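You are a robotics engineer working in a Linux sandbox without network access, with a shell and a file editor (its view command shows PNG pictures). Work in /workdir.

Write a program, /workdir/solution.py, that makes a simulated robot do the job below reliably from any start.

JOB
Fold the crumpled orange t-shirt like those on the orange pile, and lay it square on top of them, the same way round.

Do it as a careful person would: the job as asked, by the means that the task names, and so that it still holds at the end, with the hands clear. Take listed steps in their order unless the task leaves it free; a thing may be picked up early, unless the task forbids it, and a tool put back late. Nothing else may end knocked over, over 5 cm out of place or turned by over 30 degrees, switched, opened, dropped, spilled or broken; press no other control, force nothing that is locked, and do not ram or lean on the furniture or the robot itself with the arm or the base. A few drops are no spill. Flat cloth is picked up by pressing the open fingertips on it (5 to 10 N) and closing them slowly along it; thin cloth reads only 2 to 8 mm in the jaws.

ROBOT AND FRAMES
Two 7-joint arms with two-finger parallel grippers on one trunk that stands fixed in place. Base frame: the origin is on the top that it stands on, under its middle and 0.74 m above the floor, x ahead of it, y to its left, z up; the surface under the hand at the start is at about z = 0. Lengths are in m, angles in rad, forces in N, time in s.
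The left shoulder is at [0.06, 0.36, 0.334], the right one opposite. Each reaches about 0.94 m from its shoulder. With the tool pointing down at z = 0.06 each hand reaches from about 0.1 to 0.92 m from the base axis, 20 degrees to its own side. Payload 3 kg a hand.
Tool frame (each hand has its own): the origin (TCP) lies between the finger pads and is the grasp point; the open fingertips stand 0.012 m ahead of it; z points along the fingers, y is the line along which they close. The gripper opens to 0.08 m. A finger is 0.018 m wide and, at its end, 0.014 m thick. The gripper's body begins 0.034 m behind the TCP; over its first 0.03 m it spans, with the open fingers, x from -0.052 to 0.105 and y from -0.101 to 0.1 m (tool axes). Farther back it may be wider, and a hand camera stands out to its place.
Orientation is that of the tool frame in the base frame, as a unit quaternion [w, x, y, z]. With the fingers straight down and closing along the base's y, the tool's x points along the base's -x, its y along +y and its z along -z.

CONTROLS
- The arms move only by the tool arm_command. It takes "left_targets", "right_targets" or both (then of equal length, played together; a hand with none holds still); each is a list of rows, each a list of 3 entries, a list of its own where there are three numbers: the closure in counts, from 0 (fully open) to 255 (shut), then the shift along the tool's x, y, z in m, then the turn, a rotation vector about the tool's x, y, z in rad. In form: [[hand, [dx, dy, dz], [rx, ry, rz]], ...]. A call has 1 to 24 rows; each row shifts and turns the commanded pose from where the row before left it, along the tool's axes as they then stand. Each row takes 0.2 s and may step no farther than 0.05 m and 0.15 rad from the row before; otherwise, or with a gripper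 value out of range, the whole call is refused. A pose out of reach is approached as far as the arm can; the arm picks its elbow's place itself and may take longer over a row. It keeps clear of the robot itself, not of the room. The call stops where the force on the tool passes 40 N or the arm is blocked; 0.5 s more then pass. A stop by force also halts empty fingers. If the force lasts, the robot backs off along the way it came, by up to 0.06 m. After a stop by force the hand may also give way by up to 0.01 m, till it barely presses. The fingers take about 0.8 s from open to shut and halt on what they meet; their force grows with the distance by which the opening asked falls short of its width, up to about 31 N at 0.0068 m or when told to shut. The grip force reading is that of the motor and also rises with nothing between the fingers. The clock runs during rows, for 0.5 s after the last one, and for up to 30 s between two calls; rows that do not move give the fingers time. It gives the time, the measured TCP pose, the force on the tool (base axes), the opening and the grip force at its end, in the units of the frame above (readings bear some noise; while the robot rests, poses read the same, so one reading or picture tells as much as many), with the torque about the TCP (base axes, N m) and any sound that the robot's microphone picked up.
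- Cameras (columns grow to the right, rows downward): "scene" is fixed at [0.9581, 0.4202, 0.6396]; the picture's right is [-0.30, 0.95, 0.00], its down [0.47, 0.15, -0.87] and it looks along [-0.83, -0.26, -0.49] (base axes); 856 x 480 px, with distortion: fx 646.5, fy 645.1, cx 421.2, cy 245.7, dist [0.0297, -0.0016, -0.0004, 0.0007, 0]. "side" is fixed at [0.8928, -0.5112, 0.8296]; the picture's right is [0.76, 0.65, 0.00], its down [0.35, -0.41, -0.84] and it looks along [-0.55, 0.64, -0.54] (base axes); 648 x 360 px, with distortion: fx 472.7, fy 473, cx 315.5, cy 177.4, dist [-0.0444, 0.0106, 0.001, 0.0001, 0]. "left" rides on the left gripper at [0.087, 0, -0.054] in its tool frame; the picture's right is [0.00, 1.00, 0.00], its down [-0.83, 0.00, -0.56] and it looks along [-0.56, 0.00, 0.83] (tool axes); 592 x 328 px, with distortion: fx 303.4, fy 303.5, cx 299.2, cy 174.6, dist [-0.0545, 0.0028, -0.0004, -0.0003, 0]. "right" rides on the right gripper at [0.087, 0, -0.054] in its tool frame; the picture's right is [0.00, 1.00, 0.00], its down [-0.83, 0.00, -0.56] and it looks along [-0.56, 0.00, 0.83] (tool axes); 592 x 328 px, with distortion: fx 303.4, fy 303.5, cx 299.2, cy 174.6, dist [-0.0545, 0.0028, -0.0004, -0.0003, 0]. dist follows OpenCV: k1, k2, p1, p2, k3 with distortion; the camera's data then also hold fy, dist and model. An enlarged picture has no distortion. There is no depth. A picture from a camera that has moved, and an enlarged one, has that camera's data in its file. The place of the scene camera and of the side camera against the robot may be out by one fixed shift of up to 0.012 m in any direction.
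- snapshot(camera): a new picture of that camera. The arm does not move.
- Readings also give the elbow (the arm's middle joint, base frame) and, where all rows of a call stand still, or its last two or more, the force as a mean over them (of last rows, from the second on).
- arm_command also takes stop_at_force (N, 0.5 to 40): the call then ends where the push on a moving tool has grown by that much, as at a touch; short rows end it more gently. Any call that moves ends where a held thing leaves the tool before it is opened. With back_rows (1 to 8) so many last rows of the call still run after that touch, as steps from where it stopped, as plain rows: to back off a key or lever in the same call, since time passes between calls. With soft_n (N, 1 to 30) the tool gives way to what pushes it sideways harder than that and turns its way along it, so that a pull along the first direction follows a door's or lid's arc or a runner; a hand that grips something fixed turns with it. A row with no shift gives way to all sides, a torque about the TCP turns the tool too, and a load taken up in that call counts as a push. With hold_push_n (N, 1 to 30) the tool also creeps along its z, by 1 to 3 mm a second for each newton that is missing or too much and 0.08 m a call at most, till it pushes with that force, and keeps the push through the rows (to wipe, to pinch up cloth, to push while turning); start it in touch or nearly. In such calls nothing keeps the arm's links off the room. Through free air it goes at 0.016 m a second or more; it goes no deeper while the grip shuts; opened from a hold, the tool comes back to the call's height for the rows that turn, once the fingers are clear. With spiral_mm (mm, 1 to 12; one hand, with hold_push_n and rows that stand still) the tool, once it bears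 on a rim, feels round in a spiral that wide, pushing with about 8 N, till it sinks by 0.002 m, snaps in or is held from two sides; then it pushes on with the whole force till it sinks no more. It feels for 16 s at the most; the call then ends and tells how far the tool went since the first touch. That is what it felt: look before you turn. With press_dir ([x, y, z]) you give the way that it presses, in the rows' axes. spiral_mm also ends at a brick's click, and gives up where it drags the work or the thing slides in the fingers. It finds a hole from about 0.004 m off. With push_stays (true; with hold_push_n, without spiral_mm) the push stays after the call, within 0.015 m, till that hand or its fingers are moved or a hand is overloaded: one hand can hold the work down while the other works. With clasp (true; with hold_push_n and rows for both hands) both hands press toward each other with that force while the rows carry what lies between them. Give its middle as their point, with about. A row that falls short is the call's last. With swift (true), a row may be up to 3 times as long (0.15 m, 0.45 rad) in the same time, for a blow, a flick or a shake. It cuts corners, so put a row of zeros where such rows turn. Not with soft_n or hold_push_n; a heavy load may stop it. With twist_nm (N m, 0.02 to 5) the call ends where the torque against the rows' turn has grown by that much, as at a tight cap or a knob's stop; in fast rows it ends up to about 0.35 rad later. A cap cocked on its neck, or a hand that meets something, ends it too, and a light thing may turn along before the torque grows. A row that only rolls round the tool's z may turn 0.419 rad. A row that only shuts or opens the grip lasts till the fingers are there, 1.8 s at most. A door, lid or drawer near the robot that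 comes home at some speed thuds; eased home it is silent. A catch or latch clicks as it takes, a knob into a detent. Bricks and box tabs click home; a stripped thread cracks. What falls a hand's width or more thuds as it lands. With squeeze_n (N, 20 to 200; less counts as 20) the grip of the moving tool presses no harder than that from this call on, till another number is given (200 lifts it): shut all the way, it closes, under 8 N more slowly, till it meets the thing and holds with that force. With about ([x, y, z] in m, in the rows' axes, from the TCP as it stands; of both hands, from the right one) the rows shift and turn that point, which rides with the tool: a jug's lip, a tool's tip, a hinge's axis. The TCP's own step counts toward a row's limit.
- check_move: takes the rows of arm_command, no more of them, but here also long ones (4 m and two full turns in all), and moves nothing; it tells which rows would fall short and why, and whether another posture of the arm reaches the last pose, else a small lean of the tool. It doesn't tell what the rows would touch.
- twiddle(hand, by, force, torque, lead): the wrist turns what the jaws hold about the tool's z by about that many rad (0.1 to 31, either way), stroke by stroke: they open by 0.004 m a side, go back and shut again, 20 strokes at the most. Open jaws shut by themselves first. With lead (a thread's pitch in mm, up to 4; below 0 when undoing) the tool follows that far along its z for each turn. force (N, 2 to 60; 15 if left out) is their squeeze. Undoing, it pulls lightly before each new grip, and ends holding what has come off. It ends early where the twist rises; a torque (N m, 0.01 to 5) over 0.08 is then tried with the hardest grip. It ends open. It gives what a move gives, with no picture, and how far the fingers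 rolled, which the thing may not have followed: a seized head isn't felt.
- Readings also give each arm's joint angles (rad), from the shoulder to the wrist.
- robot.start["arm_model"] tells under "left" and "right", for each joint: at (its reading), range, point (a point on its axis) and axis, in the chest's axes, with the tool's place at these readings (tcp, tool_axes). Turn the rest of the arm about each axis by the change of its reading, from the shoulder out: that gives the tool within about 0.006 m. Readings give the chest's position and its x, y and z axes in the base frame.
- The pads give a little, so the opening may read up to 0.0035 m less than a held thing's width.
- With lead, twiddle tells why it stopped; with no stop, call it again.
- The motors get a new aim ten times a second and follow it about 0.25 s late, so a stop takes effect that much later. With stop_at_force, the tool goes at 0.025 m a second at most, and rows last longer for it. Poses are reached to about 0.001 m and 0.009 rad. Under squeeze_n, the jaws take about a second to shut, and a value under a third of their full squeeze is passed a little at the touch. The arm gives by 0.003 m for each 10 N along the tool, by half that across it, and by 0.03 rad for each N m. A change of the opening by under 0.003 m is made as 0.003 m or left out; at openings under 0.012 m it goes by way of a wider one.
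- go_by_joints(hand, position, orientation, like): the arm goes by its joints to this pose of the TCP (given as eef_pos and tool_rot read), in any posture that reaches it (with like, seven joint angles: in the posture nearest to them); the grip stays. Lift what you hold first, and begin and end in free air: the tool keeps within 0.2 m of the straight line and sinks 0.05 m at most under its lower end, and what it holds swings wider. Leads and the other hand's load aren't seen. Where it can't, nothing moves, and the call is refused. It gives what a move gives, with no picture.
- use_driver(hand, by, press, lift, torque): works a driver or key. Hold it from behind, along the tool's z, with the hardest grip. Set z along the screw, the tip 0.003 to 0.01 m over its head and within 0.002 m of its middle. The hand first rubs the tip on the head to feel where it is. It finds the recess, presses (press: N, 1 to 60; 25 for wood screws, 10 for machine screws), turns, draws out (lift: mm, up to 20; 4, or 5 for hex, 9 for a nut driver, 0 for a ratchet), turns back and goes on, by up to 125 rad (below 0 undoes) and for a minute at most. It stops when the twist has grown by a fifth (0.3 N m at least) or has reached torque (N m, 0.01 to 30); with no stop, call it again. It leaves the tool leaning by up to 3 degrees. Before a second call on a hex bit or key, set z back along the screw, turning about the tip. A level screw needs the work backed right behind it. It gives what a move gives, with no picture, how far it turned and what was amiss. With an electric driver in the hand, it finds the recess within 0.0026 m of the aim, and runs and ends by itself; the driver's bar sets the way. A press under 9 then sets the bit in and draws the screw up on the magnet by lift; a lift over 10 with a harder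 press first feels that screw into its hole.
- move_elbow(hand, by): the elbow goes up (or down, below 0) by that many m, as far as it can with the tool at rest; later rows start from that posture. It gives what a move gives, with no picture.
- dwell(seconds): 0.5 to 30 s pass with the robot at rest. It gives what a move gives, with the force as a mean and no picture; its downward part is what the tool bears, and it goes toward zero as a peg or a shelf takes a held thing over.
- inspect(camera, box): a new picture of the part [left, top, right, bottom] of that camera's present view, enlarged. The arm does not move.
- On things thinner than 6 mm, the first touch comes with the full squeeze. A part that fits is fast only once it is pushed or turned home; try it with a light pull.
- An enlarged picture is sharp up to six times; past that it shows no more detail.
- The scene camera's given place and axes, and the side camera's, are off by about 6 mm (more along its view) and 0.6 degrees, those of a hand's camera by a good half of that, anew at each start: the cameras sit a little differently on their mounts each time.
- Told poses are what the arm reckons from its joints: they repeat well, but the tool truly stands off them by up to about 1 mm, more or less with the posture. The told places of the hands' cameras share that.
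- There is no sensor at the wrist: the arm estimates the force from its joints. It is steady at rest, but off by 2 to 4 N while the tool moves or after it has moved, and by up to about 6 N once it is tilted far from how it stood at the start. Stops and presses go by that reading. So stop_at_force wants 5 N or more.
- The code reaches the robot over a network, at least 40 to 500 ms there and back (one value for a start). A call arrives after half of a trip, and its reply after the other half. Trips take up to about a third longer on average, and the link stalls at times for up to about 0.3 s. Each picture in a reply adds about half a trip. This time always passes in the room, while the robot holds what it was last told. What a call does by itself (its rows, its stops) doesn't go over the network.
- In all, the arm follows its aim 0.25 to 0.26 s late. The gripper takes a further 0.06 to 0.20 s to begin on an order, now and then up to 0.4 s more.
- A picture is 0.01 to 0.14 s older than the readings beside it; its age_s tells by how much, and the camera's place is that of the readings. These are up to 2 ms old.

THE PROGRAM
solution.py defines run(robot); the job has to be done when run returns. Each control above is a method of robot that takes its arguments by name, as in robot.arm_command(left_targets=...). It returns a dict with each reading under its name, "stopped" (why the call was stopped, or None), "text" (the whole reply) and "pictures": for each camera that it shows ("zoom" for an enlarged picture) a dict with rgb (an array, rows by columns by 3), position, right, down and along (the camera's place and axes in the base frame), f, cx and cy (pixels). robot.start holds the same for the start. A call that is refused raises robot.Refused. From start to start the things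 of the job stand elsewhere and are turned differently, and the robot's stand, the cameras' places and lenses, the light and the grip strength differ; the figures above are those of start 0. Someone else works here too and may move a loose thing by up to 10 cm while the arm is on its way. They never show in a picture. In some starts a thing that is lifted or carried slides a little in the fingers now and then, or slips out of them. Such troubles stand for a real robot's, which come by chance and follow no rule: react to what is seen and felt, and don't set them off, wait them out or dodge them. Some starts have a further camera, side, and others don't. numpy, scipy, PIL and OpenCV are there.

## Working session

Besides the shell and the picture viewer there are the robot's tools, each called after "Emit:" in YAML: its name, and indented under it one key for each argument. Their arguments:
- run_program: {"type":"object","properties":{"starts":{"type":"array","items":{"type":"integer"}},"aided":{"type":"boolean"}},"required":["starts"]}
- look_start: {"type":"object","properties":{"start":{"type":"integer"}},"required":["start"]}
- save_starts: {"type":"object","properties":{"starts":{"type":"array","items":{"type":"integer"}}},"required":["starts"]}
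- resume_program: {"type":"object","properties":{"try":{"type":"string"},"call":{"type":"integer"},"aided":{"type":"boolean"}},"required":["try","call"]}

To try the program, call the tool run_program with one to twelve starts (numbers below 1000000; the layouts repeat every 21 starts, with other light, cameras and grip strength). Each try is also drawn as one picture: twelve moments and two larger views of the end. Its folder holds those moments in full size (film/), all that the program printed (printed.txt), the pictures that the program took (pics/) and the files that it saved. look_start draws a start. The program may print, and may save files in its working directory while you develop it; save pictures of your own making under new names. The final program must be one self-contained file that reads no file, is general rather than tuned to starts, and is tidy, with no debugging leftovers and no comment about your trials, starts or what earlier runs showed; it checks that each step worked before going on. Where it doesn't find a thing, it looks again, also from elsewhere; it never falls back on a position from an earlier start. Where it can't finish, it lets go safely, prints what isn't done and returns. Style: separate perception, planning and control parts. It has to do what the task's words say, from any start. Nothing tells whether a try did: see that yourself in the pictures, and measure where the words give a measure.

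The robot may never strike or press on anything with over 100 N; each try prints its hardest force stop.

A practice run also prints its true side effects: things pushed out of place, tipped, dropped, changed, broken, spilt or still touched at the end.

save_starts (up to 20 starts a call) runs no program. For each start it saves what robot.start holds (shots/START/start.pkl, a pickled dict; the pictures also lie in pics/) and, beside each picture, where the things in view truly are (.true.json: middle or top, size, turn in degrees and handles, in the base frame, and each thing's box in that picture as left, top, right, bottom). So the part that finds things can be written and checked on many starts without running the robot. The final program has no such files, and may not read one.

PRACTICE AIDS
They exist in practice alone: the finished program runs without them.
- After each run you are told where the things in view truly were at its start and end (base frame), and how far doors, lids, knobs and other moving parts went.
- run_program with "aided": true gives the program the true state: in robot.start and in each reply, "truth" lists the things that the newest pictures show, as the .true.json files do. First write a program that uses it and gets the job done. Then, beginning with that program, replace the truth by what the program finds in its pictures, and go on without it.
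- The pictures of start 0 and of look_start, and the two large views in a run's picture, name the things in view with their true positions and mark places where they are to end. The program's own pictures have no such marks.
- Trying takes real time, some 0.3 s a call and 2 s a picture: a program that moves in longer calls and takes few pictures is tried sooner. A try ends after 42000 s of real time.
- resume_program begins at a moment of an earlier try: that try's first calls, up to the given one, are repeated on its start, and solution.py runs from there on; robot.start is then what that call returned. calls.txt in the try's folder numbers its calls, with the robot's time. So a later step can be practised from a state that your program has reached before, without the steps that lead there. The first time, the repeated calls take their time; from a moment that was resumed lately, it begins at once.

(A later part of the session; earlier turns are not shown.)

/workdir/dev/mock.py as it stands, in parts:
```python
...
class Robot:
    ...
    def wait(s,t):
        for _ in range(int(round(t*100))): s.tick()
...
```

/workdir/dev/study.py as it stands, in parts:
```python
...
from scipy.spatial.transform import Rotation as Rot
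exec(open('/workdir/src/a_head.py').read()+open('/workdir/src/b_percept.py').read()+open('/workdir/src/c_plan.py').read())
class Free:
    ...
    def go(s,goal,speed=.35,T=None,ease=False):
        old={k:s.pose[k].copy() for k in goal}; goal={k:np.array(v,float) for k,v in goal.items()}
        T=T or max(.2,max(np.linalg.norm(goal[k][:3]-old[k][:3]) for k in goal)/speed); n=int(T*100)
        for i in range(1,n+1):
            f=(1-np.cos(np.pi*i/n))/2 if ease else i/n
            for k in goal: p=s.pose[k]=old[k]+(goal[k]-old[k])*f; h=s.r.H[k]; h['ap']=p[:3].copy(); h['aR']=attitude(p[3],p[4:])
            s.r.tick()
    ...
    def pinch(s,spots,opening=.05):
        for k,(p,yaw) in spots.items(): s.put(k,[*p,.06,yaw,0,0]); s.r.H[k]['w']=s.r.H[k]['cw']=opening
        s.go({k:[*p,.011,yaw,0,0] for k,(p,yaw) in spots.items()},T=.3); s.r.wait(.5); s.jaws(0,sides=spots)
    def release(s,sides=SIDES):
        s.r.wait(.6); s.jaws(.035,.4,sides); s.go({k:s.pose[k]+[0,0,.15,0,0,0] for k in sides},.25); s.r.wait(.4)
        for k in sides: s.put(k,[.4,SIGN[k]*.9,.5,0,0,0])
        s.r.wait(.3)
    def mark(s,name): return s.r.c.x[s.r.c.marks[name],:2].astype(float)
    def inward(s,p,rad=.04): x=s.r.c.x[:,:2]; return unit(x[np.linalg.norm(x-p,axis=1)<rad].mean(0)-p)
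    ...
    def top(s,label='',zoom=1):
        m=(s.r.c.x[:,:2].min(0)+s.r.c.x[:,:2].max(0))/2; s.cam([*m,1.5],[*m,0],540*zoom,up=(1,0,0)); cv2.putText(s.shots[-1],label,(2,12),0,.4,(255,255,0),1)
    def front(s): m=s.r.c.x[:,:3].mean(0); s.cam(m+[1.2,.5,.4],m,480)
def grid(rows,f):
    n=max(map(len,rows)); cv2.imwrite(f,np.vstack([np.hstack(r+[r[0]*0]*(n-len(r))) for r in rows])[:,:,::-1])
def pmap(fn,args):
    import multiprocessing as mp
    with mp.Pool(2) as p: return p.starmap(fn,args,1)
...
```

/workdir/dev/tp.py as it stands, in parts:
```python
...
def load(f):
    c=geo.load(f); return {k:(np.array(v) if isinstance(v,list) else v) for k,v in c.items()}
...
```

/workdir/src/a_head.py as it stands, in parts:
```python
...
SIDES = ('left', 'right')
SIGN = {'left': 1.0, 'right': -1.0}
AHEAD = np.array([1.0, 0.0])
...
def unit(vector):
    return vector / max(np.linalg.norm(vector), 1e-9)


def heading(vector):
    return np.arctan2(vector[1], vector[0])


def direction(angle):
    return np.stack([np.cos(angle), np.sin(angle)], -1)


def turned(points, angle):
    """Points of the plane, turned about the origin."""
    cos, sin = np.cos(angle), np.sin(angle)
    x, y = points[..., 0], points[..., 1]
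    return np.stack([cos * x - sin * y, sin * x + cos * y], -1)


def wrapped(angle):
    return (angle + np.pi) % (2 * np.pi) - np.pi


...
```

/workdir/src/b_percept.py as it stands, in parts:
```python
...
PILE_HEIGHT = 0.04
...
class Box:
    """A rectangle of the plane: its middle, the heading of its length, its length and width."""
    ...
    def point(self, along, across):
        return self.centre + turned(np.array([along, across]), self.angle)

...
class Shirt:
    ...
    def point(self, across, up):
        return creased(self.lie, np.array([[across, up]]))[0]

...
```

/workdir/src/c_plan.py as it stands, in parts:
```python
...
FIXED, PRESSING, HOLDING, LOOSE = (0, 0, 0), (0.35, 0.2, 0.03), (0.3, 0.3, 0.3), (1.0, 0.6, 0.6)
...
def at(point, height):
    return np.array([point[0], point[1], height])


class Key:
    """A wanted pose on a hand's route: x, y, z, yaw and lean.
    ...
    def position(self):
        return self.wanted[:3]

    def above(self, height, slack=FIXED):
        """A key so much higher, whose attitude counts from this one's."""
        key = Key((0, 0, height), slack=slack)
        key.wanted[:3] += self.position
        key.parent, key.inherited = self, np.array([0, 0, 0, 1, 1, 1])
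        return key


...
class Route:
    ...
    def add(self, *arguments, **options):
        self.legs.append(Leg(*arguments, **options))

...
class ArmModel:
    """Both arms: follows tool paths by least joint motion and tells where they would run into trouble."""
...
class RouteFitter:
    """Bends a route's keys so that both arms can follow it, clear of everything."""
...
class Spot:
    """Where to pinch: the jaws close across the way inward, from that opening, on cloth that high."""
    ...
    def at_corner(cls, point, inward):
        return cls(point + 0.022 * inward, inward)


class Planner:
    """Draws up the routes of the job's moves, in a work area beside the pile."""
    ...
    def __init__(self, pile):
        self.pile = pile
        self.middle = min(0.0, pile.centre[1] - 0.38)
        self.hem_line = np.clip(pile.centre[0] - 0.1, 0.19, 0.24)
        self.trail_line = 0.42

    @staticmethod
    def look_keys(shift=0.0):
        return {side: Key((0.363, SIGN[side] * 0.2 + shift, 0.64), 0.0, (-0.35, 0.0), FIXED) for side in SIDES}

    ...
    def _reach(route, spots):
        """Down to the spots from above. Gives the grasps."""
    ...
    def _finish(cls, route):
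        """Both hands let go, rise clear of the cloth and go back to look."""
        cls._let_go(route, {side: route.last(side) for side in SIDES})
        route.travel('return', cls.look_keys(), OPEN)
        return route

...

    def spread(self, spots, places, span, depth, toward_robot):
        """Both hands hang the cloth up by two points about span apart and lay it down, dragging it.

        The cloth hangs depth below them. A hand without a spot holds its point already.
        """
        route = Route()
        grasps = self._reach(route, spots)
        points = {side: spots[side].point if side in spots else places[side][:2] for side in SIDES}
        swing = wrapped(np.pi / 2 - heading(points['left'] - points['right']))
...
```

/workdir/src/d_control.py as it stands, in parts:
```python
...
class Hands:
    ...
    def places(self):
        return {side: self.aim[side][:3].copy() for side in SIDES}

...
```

View /tmp/a.png

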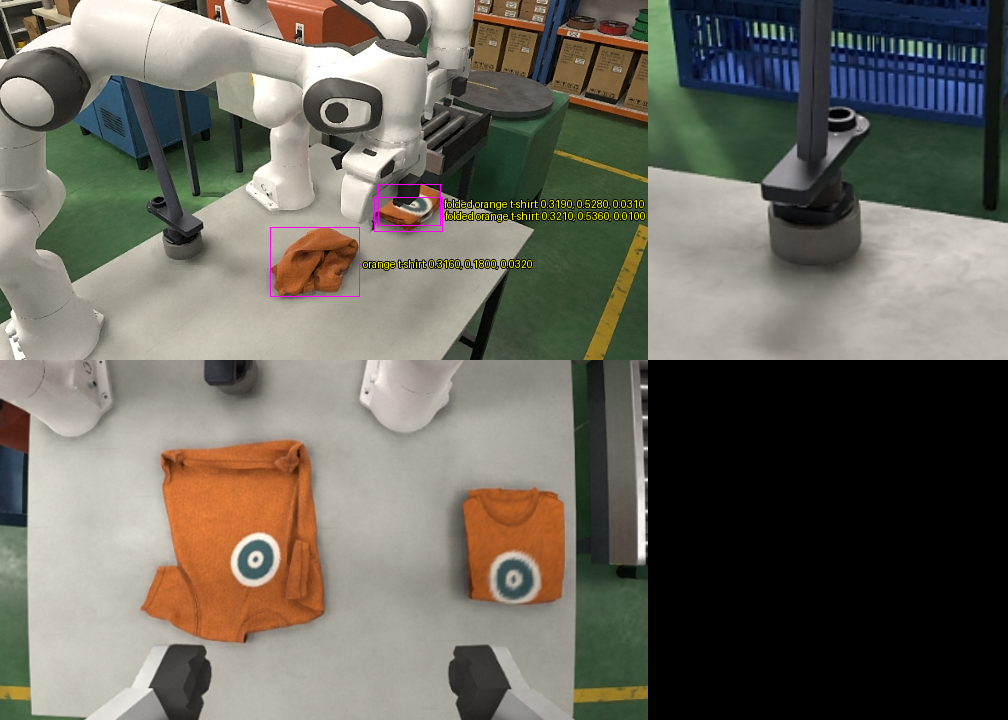

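View /tmp/b.png

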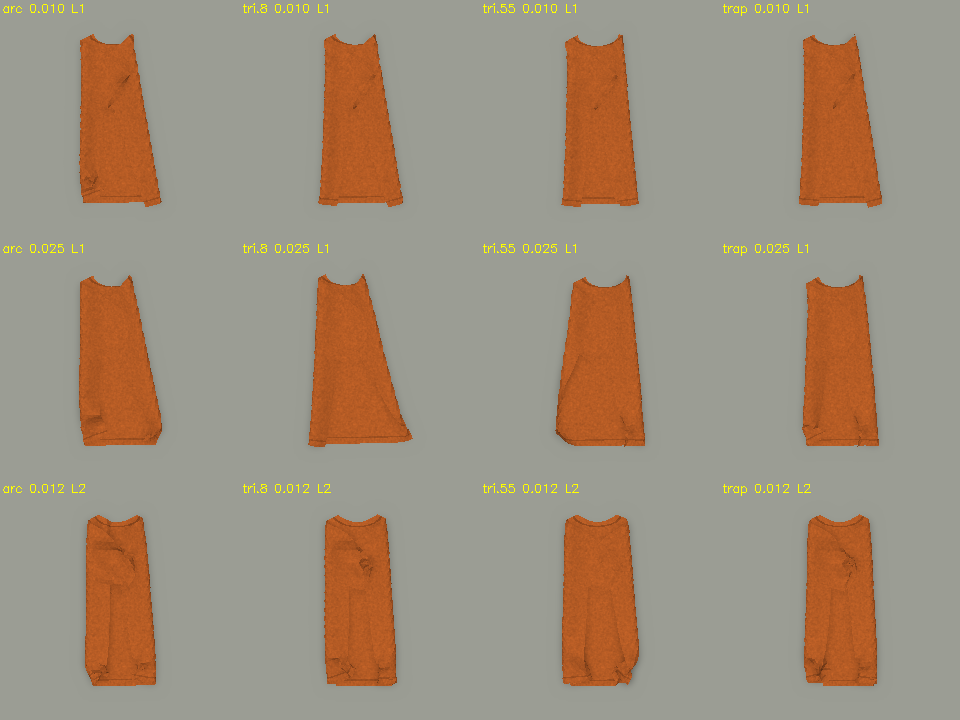

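```bash
cd /workdir; python3 - <<'EOF'
C='src/c_plan.py'; s=open(C).read()
s=s.replace('''        self.middle = min(0.0, pile.centre[1] - 0.38)
        self.hem_line = np.clip(pile.centre[0] - 0.1, 0.19, 0.24)
        self.trail_line = 0.42
''','''        self.middle = min(0.0, pile.centre[1] - 0.39)
        self.far_line = min(0.68, pile.centre[0] + 0.34)
        self.trail_line = 0.42
''')
a=s.index("    def spread(self, spots"); 
s=s[:a]+'''    def spread(self, spots, places, hold):
        """Both hands hang the cloth up by two points and lay it down, dragging it away from the robot.

        A hand without a spot holds its point already.
        """
        route = Route()
        grasps = self._reach(route, spots)
        points = {side: spots[side].point if side in spots else places[side][:2] for side in SIDES}
        swing = wrapped(np.pi / 2 - heading(points['left'] - points['right']))
        middle = min(hold.bias, self.pile.centre[1] - 0.145 - hold.leftmost)
        end = min(0.31 + hold.depth, self.far_line)
        start = end - hold.depth - 0.05

        def yaw(side, share=1.0, extra=0.0):
            """Turned so far toward the yaw at which the pleat in the jaws points at the other hand."""
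            if side not in spots:
                return -SIGN[side] * np.pi / 2 + extra
            facing = -SIGN[side] * np.pi / 2 - swing
            return share * (swing + wrapped(2 * (facing - heading(spots[side].inward))) / 2) + extra

        def keys(x, z, pitch=0.0, toe=0.0, slack=HOLDING):
            return {side: Key((x, middle + SIGN[side] * hold.span / 2, z), yaw(side, extra=-SIGN[side] * toe),
                              -AHEAD * pitch, slack, grasps.get(side)) for side in SIDES}

        hang = keys(max(start, 0.25), hold.depth + 0.07, slack=LOOSE)
        route.add('lift', {side: Key(at(points[side] * 0.75 + hang[side].position[:2] * 0.25,
                                        max(0.55 * hold.depth, places[side][2] * (side not in spots))),
                                     yaw(side, 0.25), grasp=grasps.get(side)) for side in SIDES}, speed=0.35)
        route.add('lift', hang, speed=0.35)
        for rise in (0.08, 0.0):
            route.add('lay', {side: key.above(rise) for side, key in hang.items()}, speed=0.7)
        route.add('lay', keys(start, hold.depth + 0.04, slack=LOOSE), speed=0.15, ease=True)
        route.add('lay', keys(end - 0.08, 0.07, 0.3), speed=0.35)
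        route.add('lay', keys(end, self.RELEASE_HEIGHT, 0.25, 0.4), speed=0.15)
        return self._finish(route)

    def fold(self, spots, ends, turns):
        """Both hands carry their spots over to the ends, low enough not to roll the crease along."""
        route = Route()
        grasps = self._reach(route, spots)
        for stage, share, rise in (('lift', 0.25, 0.2), ('lift', 0.55, 0.26), ('lay', 1.0, 0.0)):
            keys = {}
            for side, spot in spots.items():
                way = ends[side] - spot.point
                height = self.RELEASE_HEIGHT + 0.004 + 2 * spot.height + rise * np.linalg.norm(way)
                keys[side] = Key(at(spot.point + share * way, height), share * turns[side],
                                 -unit(way) * 0.3 * share, HOLDING, grasps[side])
            route.add(stage, keys, speed=0.2)
        return self._finish(route)

    def turn_onto_pile(self, spots, packet, end):
        """Both hands lift the packet by its fold, turn it, and lay it from the pile's collar end on.

        The point between the hands comes to the given end.
        """
        route = Route()
        grasps = self._reach(route, spots)
        turn = wrapped(self.pile.angle - packet.angle)
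        way, length = direction(self.pile.angle), packet.size[0] - 0.02
        between = (spots['left'].point + spots['right'].point) / 2

        def keys(point, z, share=1.0, pitch=0.0, slack=HOLDING):
            return {side: Key(at(point + turned(spot.point - between, share * turn), z), share * turn,
                              -way * pitch, slack, grasps[side]) for side, spot in spots.items()}

        raised, clear = between + direction(packet.angle) * 0.45 * length, PILE_HEIGHT + length + 0.07
        route.add('lift', keys(raised, 0.75 * length, 0.0), speed=0.3)
        route.add('lift', keys(raised, clear, 0.0), speed=0.25)
        approach = np.array([self.trail_line, self.middle + 0.1])
        for share in (1 / 3, 2 / 3, 1.0):
            route.add('lay', keys(raised + share * (approach - raised), clear, share), speed=0.2)
        route.add('lay', keys(end - way * (length - 0.05), clear, pitch=0.3), speed=0.22, ease=True)
        route.add('lay', keys(end - way * (length + 0.01), clear - 0.035, pitch=0.5), speed=0.1, ease=True)
        route.add('lay', keys(end - way * 0.06, PILE_HEIGHT + 0.075, pitch=0.45), speed=0.2)
        route.add('lay', keys(end, PILE_HEIGHT + 0.035, pitch=0.3), speed=0.1)
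        return self._finish(route)


@dataclass
class Hold:
    """A way to hang the shirt between the hands, with its measures."""
    span: float             # the hands' distance, with the cloth still slack
    taut: float             # the farthest that they are moved apart
    depth: float            # how far the cloth hangs below them
    leftmost: float         # how far it reaches to the left of their middle
    bias: float = 0.0       # where their middle lies best for the next move


HOLDS = {('hem', 'sleeve'): Hold(0.28, 0.36, 0.495, 0.27, -0.02),
         ('sleeve', 'hem'): Hold(0.28, 0.36, 0.495, 0.245, 0.02),
         ('hem', 'hem'): Hold(0.27, 0.34, 0.46, 0.27),
         ('sleeve', 'sleeve'): Hold(0.44, 0.52, 0.353, 0.27)}
'''
open(C,'w').write(s)
EOF
cat > /tmp/f1.py <<'EOF'
import sys,os,time; os.environ['OMP_NUM_THREADS']=os.environ['OPENBLAS_NUM_THREADS']='1'
import pickle
exec(''.join(open('/workdir/src/'+f).read() for f in('a_head.py','b_percept.py','c_plan.py')))
M=ArmModel(pickle.load(open('/workdir/shots/0/start.pkl','rb')))
POS=[k.wanted for k in Planner.look_keys().values()]; Q=np.array([[.49,-.3,0,1.5,0,2.2,.49]]*2)
def fit(r,pile):
    F=RouteFitter(M,r,POS,Q,pile); ok=F.fit(); w=F.worst
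    return '%5.1f'%r.cost if ok else 'X%.0f k%d l%.1f'%(w.max(),w.max(0).argmax(),F.times[w.max(1).argmax()])
def one(px,py,case):
    pile=Box(np.array([px,py]),0.,np.array([.23,.2])); P=Planner(pile); hold=HOLDS[('hem','sleeve')[::case]]
    mid=min(hold.bias,py-.145-hold.leftmost); hem=np.array([P.far_line+.015,mid+case*.182]); up=np.array([-.255,-case*.967]); ac=np.array([.967,-case*.255])
    pt=lambda u,v:hem+ac*(u-.175)+up*v; places={k:p[:3] for k,p in zip(SIDES,POS)}; out=[]
    def spots(sg): return [Spot.at_corner(pt(sg*.175,0),unit(up-sg*ac)),Spot.at_corner(pt(sg*.268,.353),unit(-sg*ac-.1*up))]
    out.append(('lay',fit(P.spread(dict(zip(SIDES[::case],spots(-1))),places,hold),pile)))
    for sg in(1,-1):
        S=dict(zip(SIDES[::case],spots(sg))); E={k:s.point-2*ac*((s.point-pt(sg*.115,0))@ac) for k,s in S.items()}
        out.append(('side',fit(P.fold(S,E,dict(zip(SIDES[::case],(wrapped(heading(up+sg*ac)-heading(up-sg*ac)),0)))),pile)))
    for o in(1,-1):
        S={k:Spot(pt(o*SIGN[k]*.083,.018),ac,.003) for k in SIDES}; E={k:s.point+up*.42 for k,s in S.items()}
        out.append(('half Lfar' if o>0 else 'Lnear',fit(P.fold(S,E,dict.fromkeys(SIDES,0)),pile)))
    pk=Box(pt(0,.355),heading(up),np.array([.24,.21])); S={k:Spot(pk.point(-.102,SIGN[k]*.083),direction(pk.angle-SIGN[k]*np.pi/2),.008) for k in SIDES}
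    out.append(('place',fit(P.turn_onto_pile(S,pk,pile.point(.1,0)),pile)))
    print(px,py,'A' if case>0 else 'B',' | '.join('%s %s'%o for o in out),flush=True)
import multiprocessing as mp
with mp.Pool(2) as p: p.starmap(one,[(px,py,c) for c in(1,-1) for px,py in[(.32,.33),(.32,.38),(.37,.38),(.37,.48),(.32,.53),(.27,.53),(.37,.58)]],1)
EOF
time python3 /tmp/f1.py
```

```text
0.32 0.38 A lay  12.7 | side   3.4 | side   8.6 | half Lfar X8 k0 l10.0 | Lnear   7.6 | place  14.5
0.32 0.33 A lay  17.1 | side   4.0 | side  14.1 | half Lfar X4 k0 l9.0 | Lnear   7.8 | place  18.0
0.37 0.38 A lay  10.1 | side   2.6 | side   4.8 | half Lfar X14 k1 l7.0 | Lnear   6.8 | place  15.8
0.37 0.48 A lay X3 k0 l4.0 | side   2.9 | side   5.6 | half Lfar X4 k0 l9.0 | Lnear   6.7 | place X22 k1 l11.7
0.32 0.53 A lay  33.0 | side   3.6 | side   5.8 | half Lfar  20.0 | Lnear   7.3 | place X30 k1 l15.0
0.37 0.58 A lay X3 k0 l4.0 | side   2.9 | side   5.6 | half Lfar X4 k0 l9.0 | Lnear   6.7 | place X77 k1 l11.7
0.27 0.53 A lay  14.0 | side   4.7 | side  11.1 | half Lfar  25.3 | Lnear   7.8 | place X13 k2 l11.0
0.32 0.33 B lay  13.7 | side   6.2 | side  10.5 | half Lfar X5 k2 l4.0 | Lnear  21.6 | place   9.4
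0.32 0.38 B lay X3 k0 l4.0 | side   6.1 | side  11.2 | half Lfar   9.9 | Lnear  25.2 | place   9.8
0.37 0.48 B lay  33.6 | side   3.6 | side   5.5 | half Lfar   6.5 | Lnear X8 k0 l8.0 | place X6 k1 l14.0
0.37 0.38 B lay  23.4 | side   3.5 | side   6.0 | half Lfar  18.8 | Lnear  26.7 | place   8.3
0.32 0.53 B lay X3 k0 l4.0 | side   2.4 | side  11.3 | half Lfar   7.0 | Lnear  18.8 | place X22 k1 l14.0
0.27 0.53 B lay  20.1 | side   5.2 | side  11.4 | half Lfar  10.0 | Lnear  20.0 | place X18 k1 l14.0
0.37 0.58 B lay  19.3 | side   3.6 | side   5.5 | half Lfar   6.5 | Lnear  35.0 | place X61 k1 l13.0
real	1m46.349s
user	3m5.206s
sys	0m14.160s
```

```bash
cd /workdir; cat >> dev/study.py <<'EOF'
def fold(F,S,E,turns,z0=.024,path=((.25,.2),(.55,.26),(1,0)),speed=.2,opening=.05):
    F.pinch(S,opening)
    for f,h in path:
        F.go({k:[*(S[k][0]+f*(E[k]-S[k][0])),z0+h*np.linalg.norm(E[k]-S[k][0]),S[k][1]+turns[k]*f,*(-unit(E[k]-S[k][0])*.3*f)] for k in S},speed)
    F.release()
def packet(bendk,layers,shots=True):
    F=Free(1,(.55,0,-1.5708,False),bendk=bendk,layers=layers)
    for sg in (-1,1):
        g=max('+-',key=lambda g:sg*F.mark('hem'+g)[1]); S={}; E={}
        for k,n,w in zip(SIDES,('hem','tip'),(.108,.123)): p=F.mark(n+g); i=F.inward(p); S[k]=(p+.02*i,heading(i)); E[k]=np.array([S[k][0][0],2*sg*w-S[k][0][1]])
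        fold(F,S,E,{'left':sg*np.pi/2,'right':0})
    if shots: F.top('strip %.3f L%d'%(bendk,layers))
    x=F.r.c.x; lo,hi=x[:,0].min(),x[:,0].max(); S={k:(np.array([lo+.02,SIGN[k]*.08]),np.pi/2) for k in SIDES}; E={k:np.array([hi-.04,S[k][0][1]]) for k in S}
    fold(F,S,E,dict.fromkeys(SIDES,0),z0=.03)
    if shots: F.top('%s'%np.ptp(F.r.c.x[:,:3],axis=0).round(3),1.8)
    return F
EOF
cat > /tmp/s3.py <<'EOF'
exec(open('/workdir/dev/study.py').read())
import copy
def place(F,sides):
    x=F.r.c.x; lo=x[:,0].min(); L=np.ptp(x[:,0])-.02; off=.083*(len(sides)==2)
    S={k:(np.array([lo+.018,SIGN[k]*off]),np.pi/2) for k in sides}; F.pinch(S); x0=lo+.018
    K=lambda x,z,p=0:{k:[x,SIGN[k]*off,z,np.pi/2,-p,0] for k in sides}
    F.go(K(x0+.45*L,.75*L),.3); F.go(K(x0+.45*L,L+.11),.25); F.r.wait(1); F.front(); e=x0+1.6*L
    F.go(K(e-L-.01,L+.035,.3),.12,ease=True); F.go(K(e-.06,.075,.45),.2); F.go(K(e,.035,.3),.1); F.release(sides)
    x=F.r.c.x; F.top('%d: %s %+.3f'%(len(sides),np.ptp(x[:,:3],axis=0).round(3),x[:,0].max()-e),1.8)
def one(bendk,layers):
    F=packet(bendk,layers); c=F.r.c; x=c.x.copy()
    for sides in(SIDES,['left']): c.x[:]=x; c.v[:]=0; place(F,sides)
    return F.shots
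grid(pmap(one,[(.008,1),(.015,1),(.006,2),(.015,2)]),'/tmp/b.png')
EOF
time timeout 550 python3 /tmp/s3.py
```

```text
real	1m18.033s
user	2m26.991s
sys	0m0.399s
```

View /tmp/b.png

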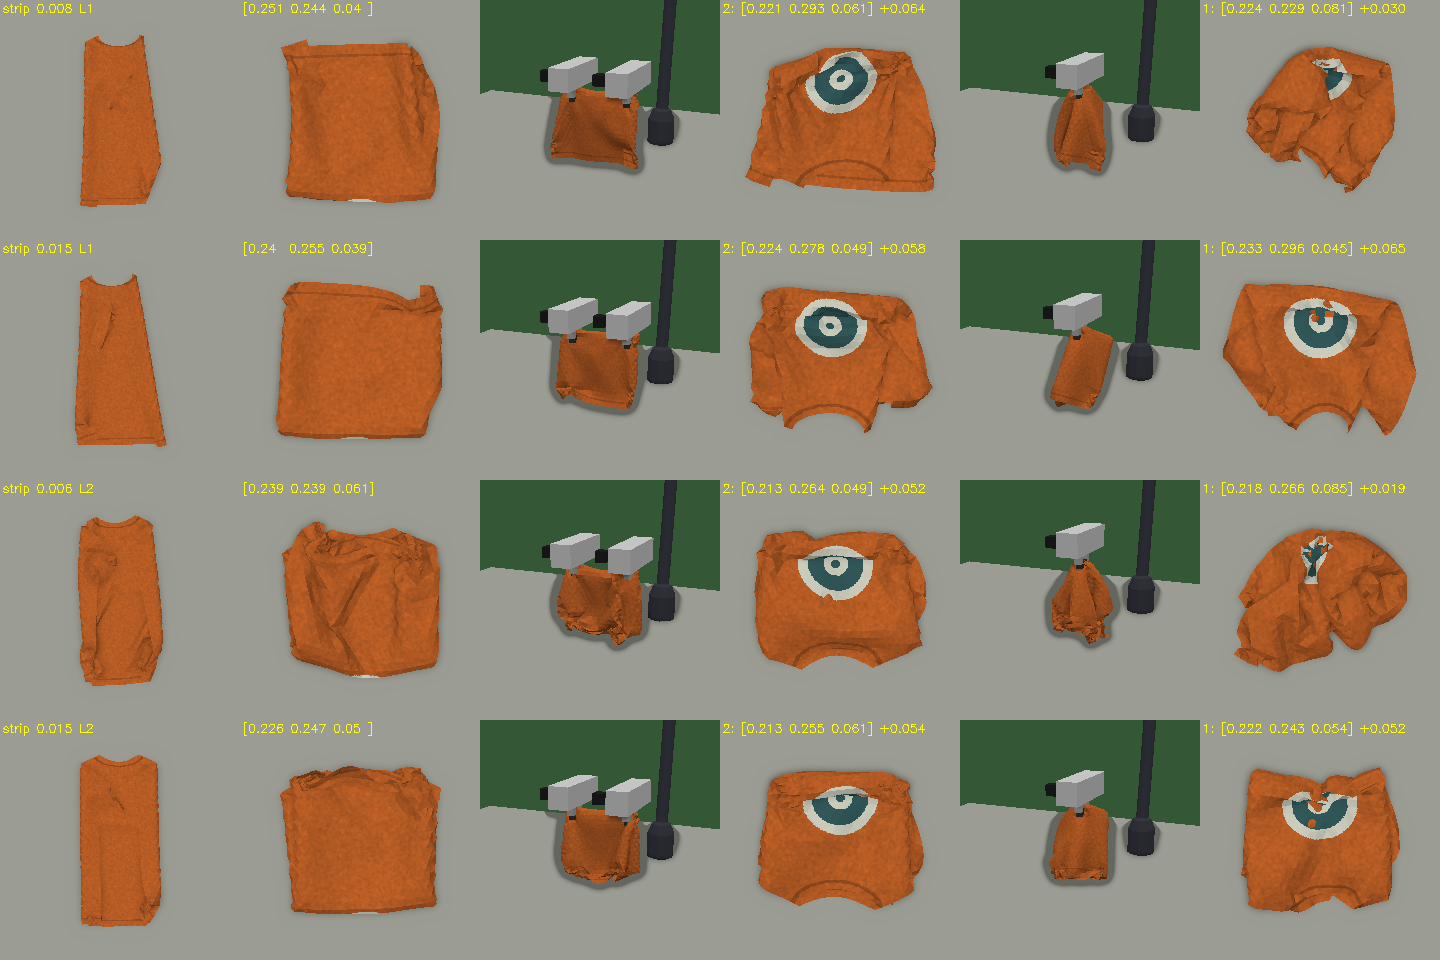

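```bash
cd /workdir; cat > /tmp/s3.py <<'EOF'
exec(open('/workdir/dev/study.py').read())
def place(F,off,end,inset=.018,opening=.05):
    x=F.r.c.x; w=-end; band=abs(abs(x[:,1])-off)<.012; lo=(x[band,0]*end).max()*end; L=np.ptp(x[:,0])-.02; x0=lo+w*inset
    S={k:(np.array([x0,SIGN[k]*off]),np.pi/2*SIGN[k]) for k in SIDES}; F.pinch(S,opening)
    K=lambda x,z,p=0:{k:[x,SIGN[k]*off,z,np.pi/2*SIGN[k],-p*w,0] for k in SIDES}
    F.go(K(x0+w*.45*L,.75*L),.3); F.go(K(x0+w*.45*L,L+.11),.25); F.r.wait(2); F.front(); e=x0+w*1.2*L
    F.go(K(e-w*(L+.01),L+.035,.3),.12,ease=True); F.go(K(e-w*.06,.075,.45),.2); F.go(K(e,.035,.3),.1); F.release()
    x=F.r.c.x; F.top('%.2f: %s %+.3f'%(off,np.ptp(x[:,:3],axis=0).round(3),(w*x[:,0]).max()-w*e),1.8)
def one(bendk,layers):
    F=packet(bendk,layers); F.shots=F.shots[1:]; c=F.r.c; x=c.x.copy()
    for a in((.055,-1),(.075,1,.025)): c.x[:]=x; c.v[:]=0; place(F,*a)
    return F.shots
grid(pmap(one,[(.005,1),(.012,1),(.004,2),(.012,2)]),'/tmp/b.png')
EOF
time timeout 550 python3 /tmp/s3.py
```

```text
real	1m27.034s
user	2m48.491s
sys	0m0.361s
```

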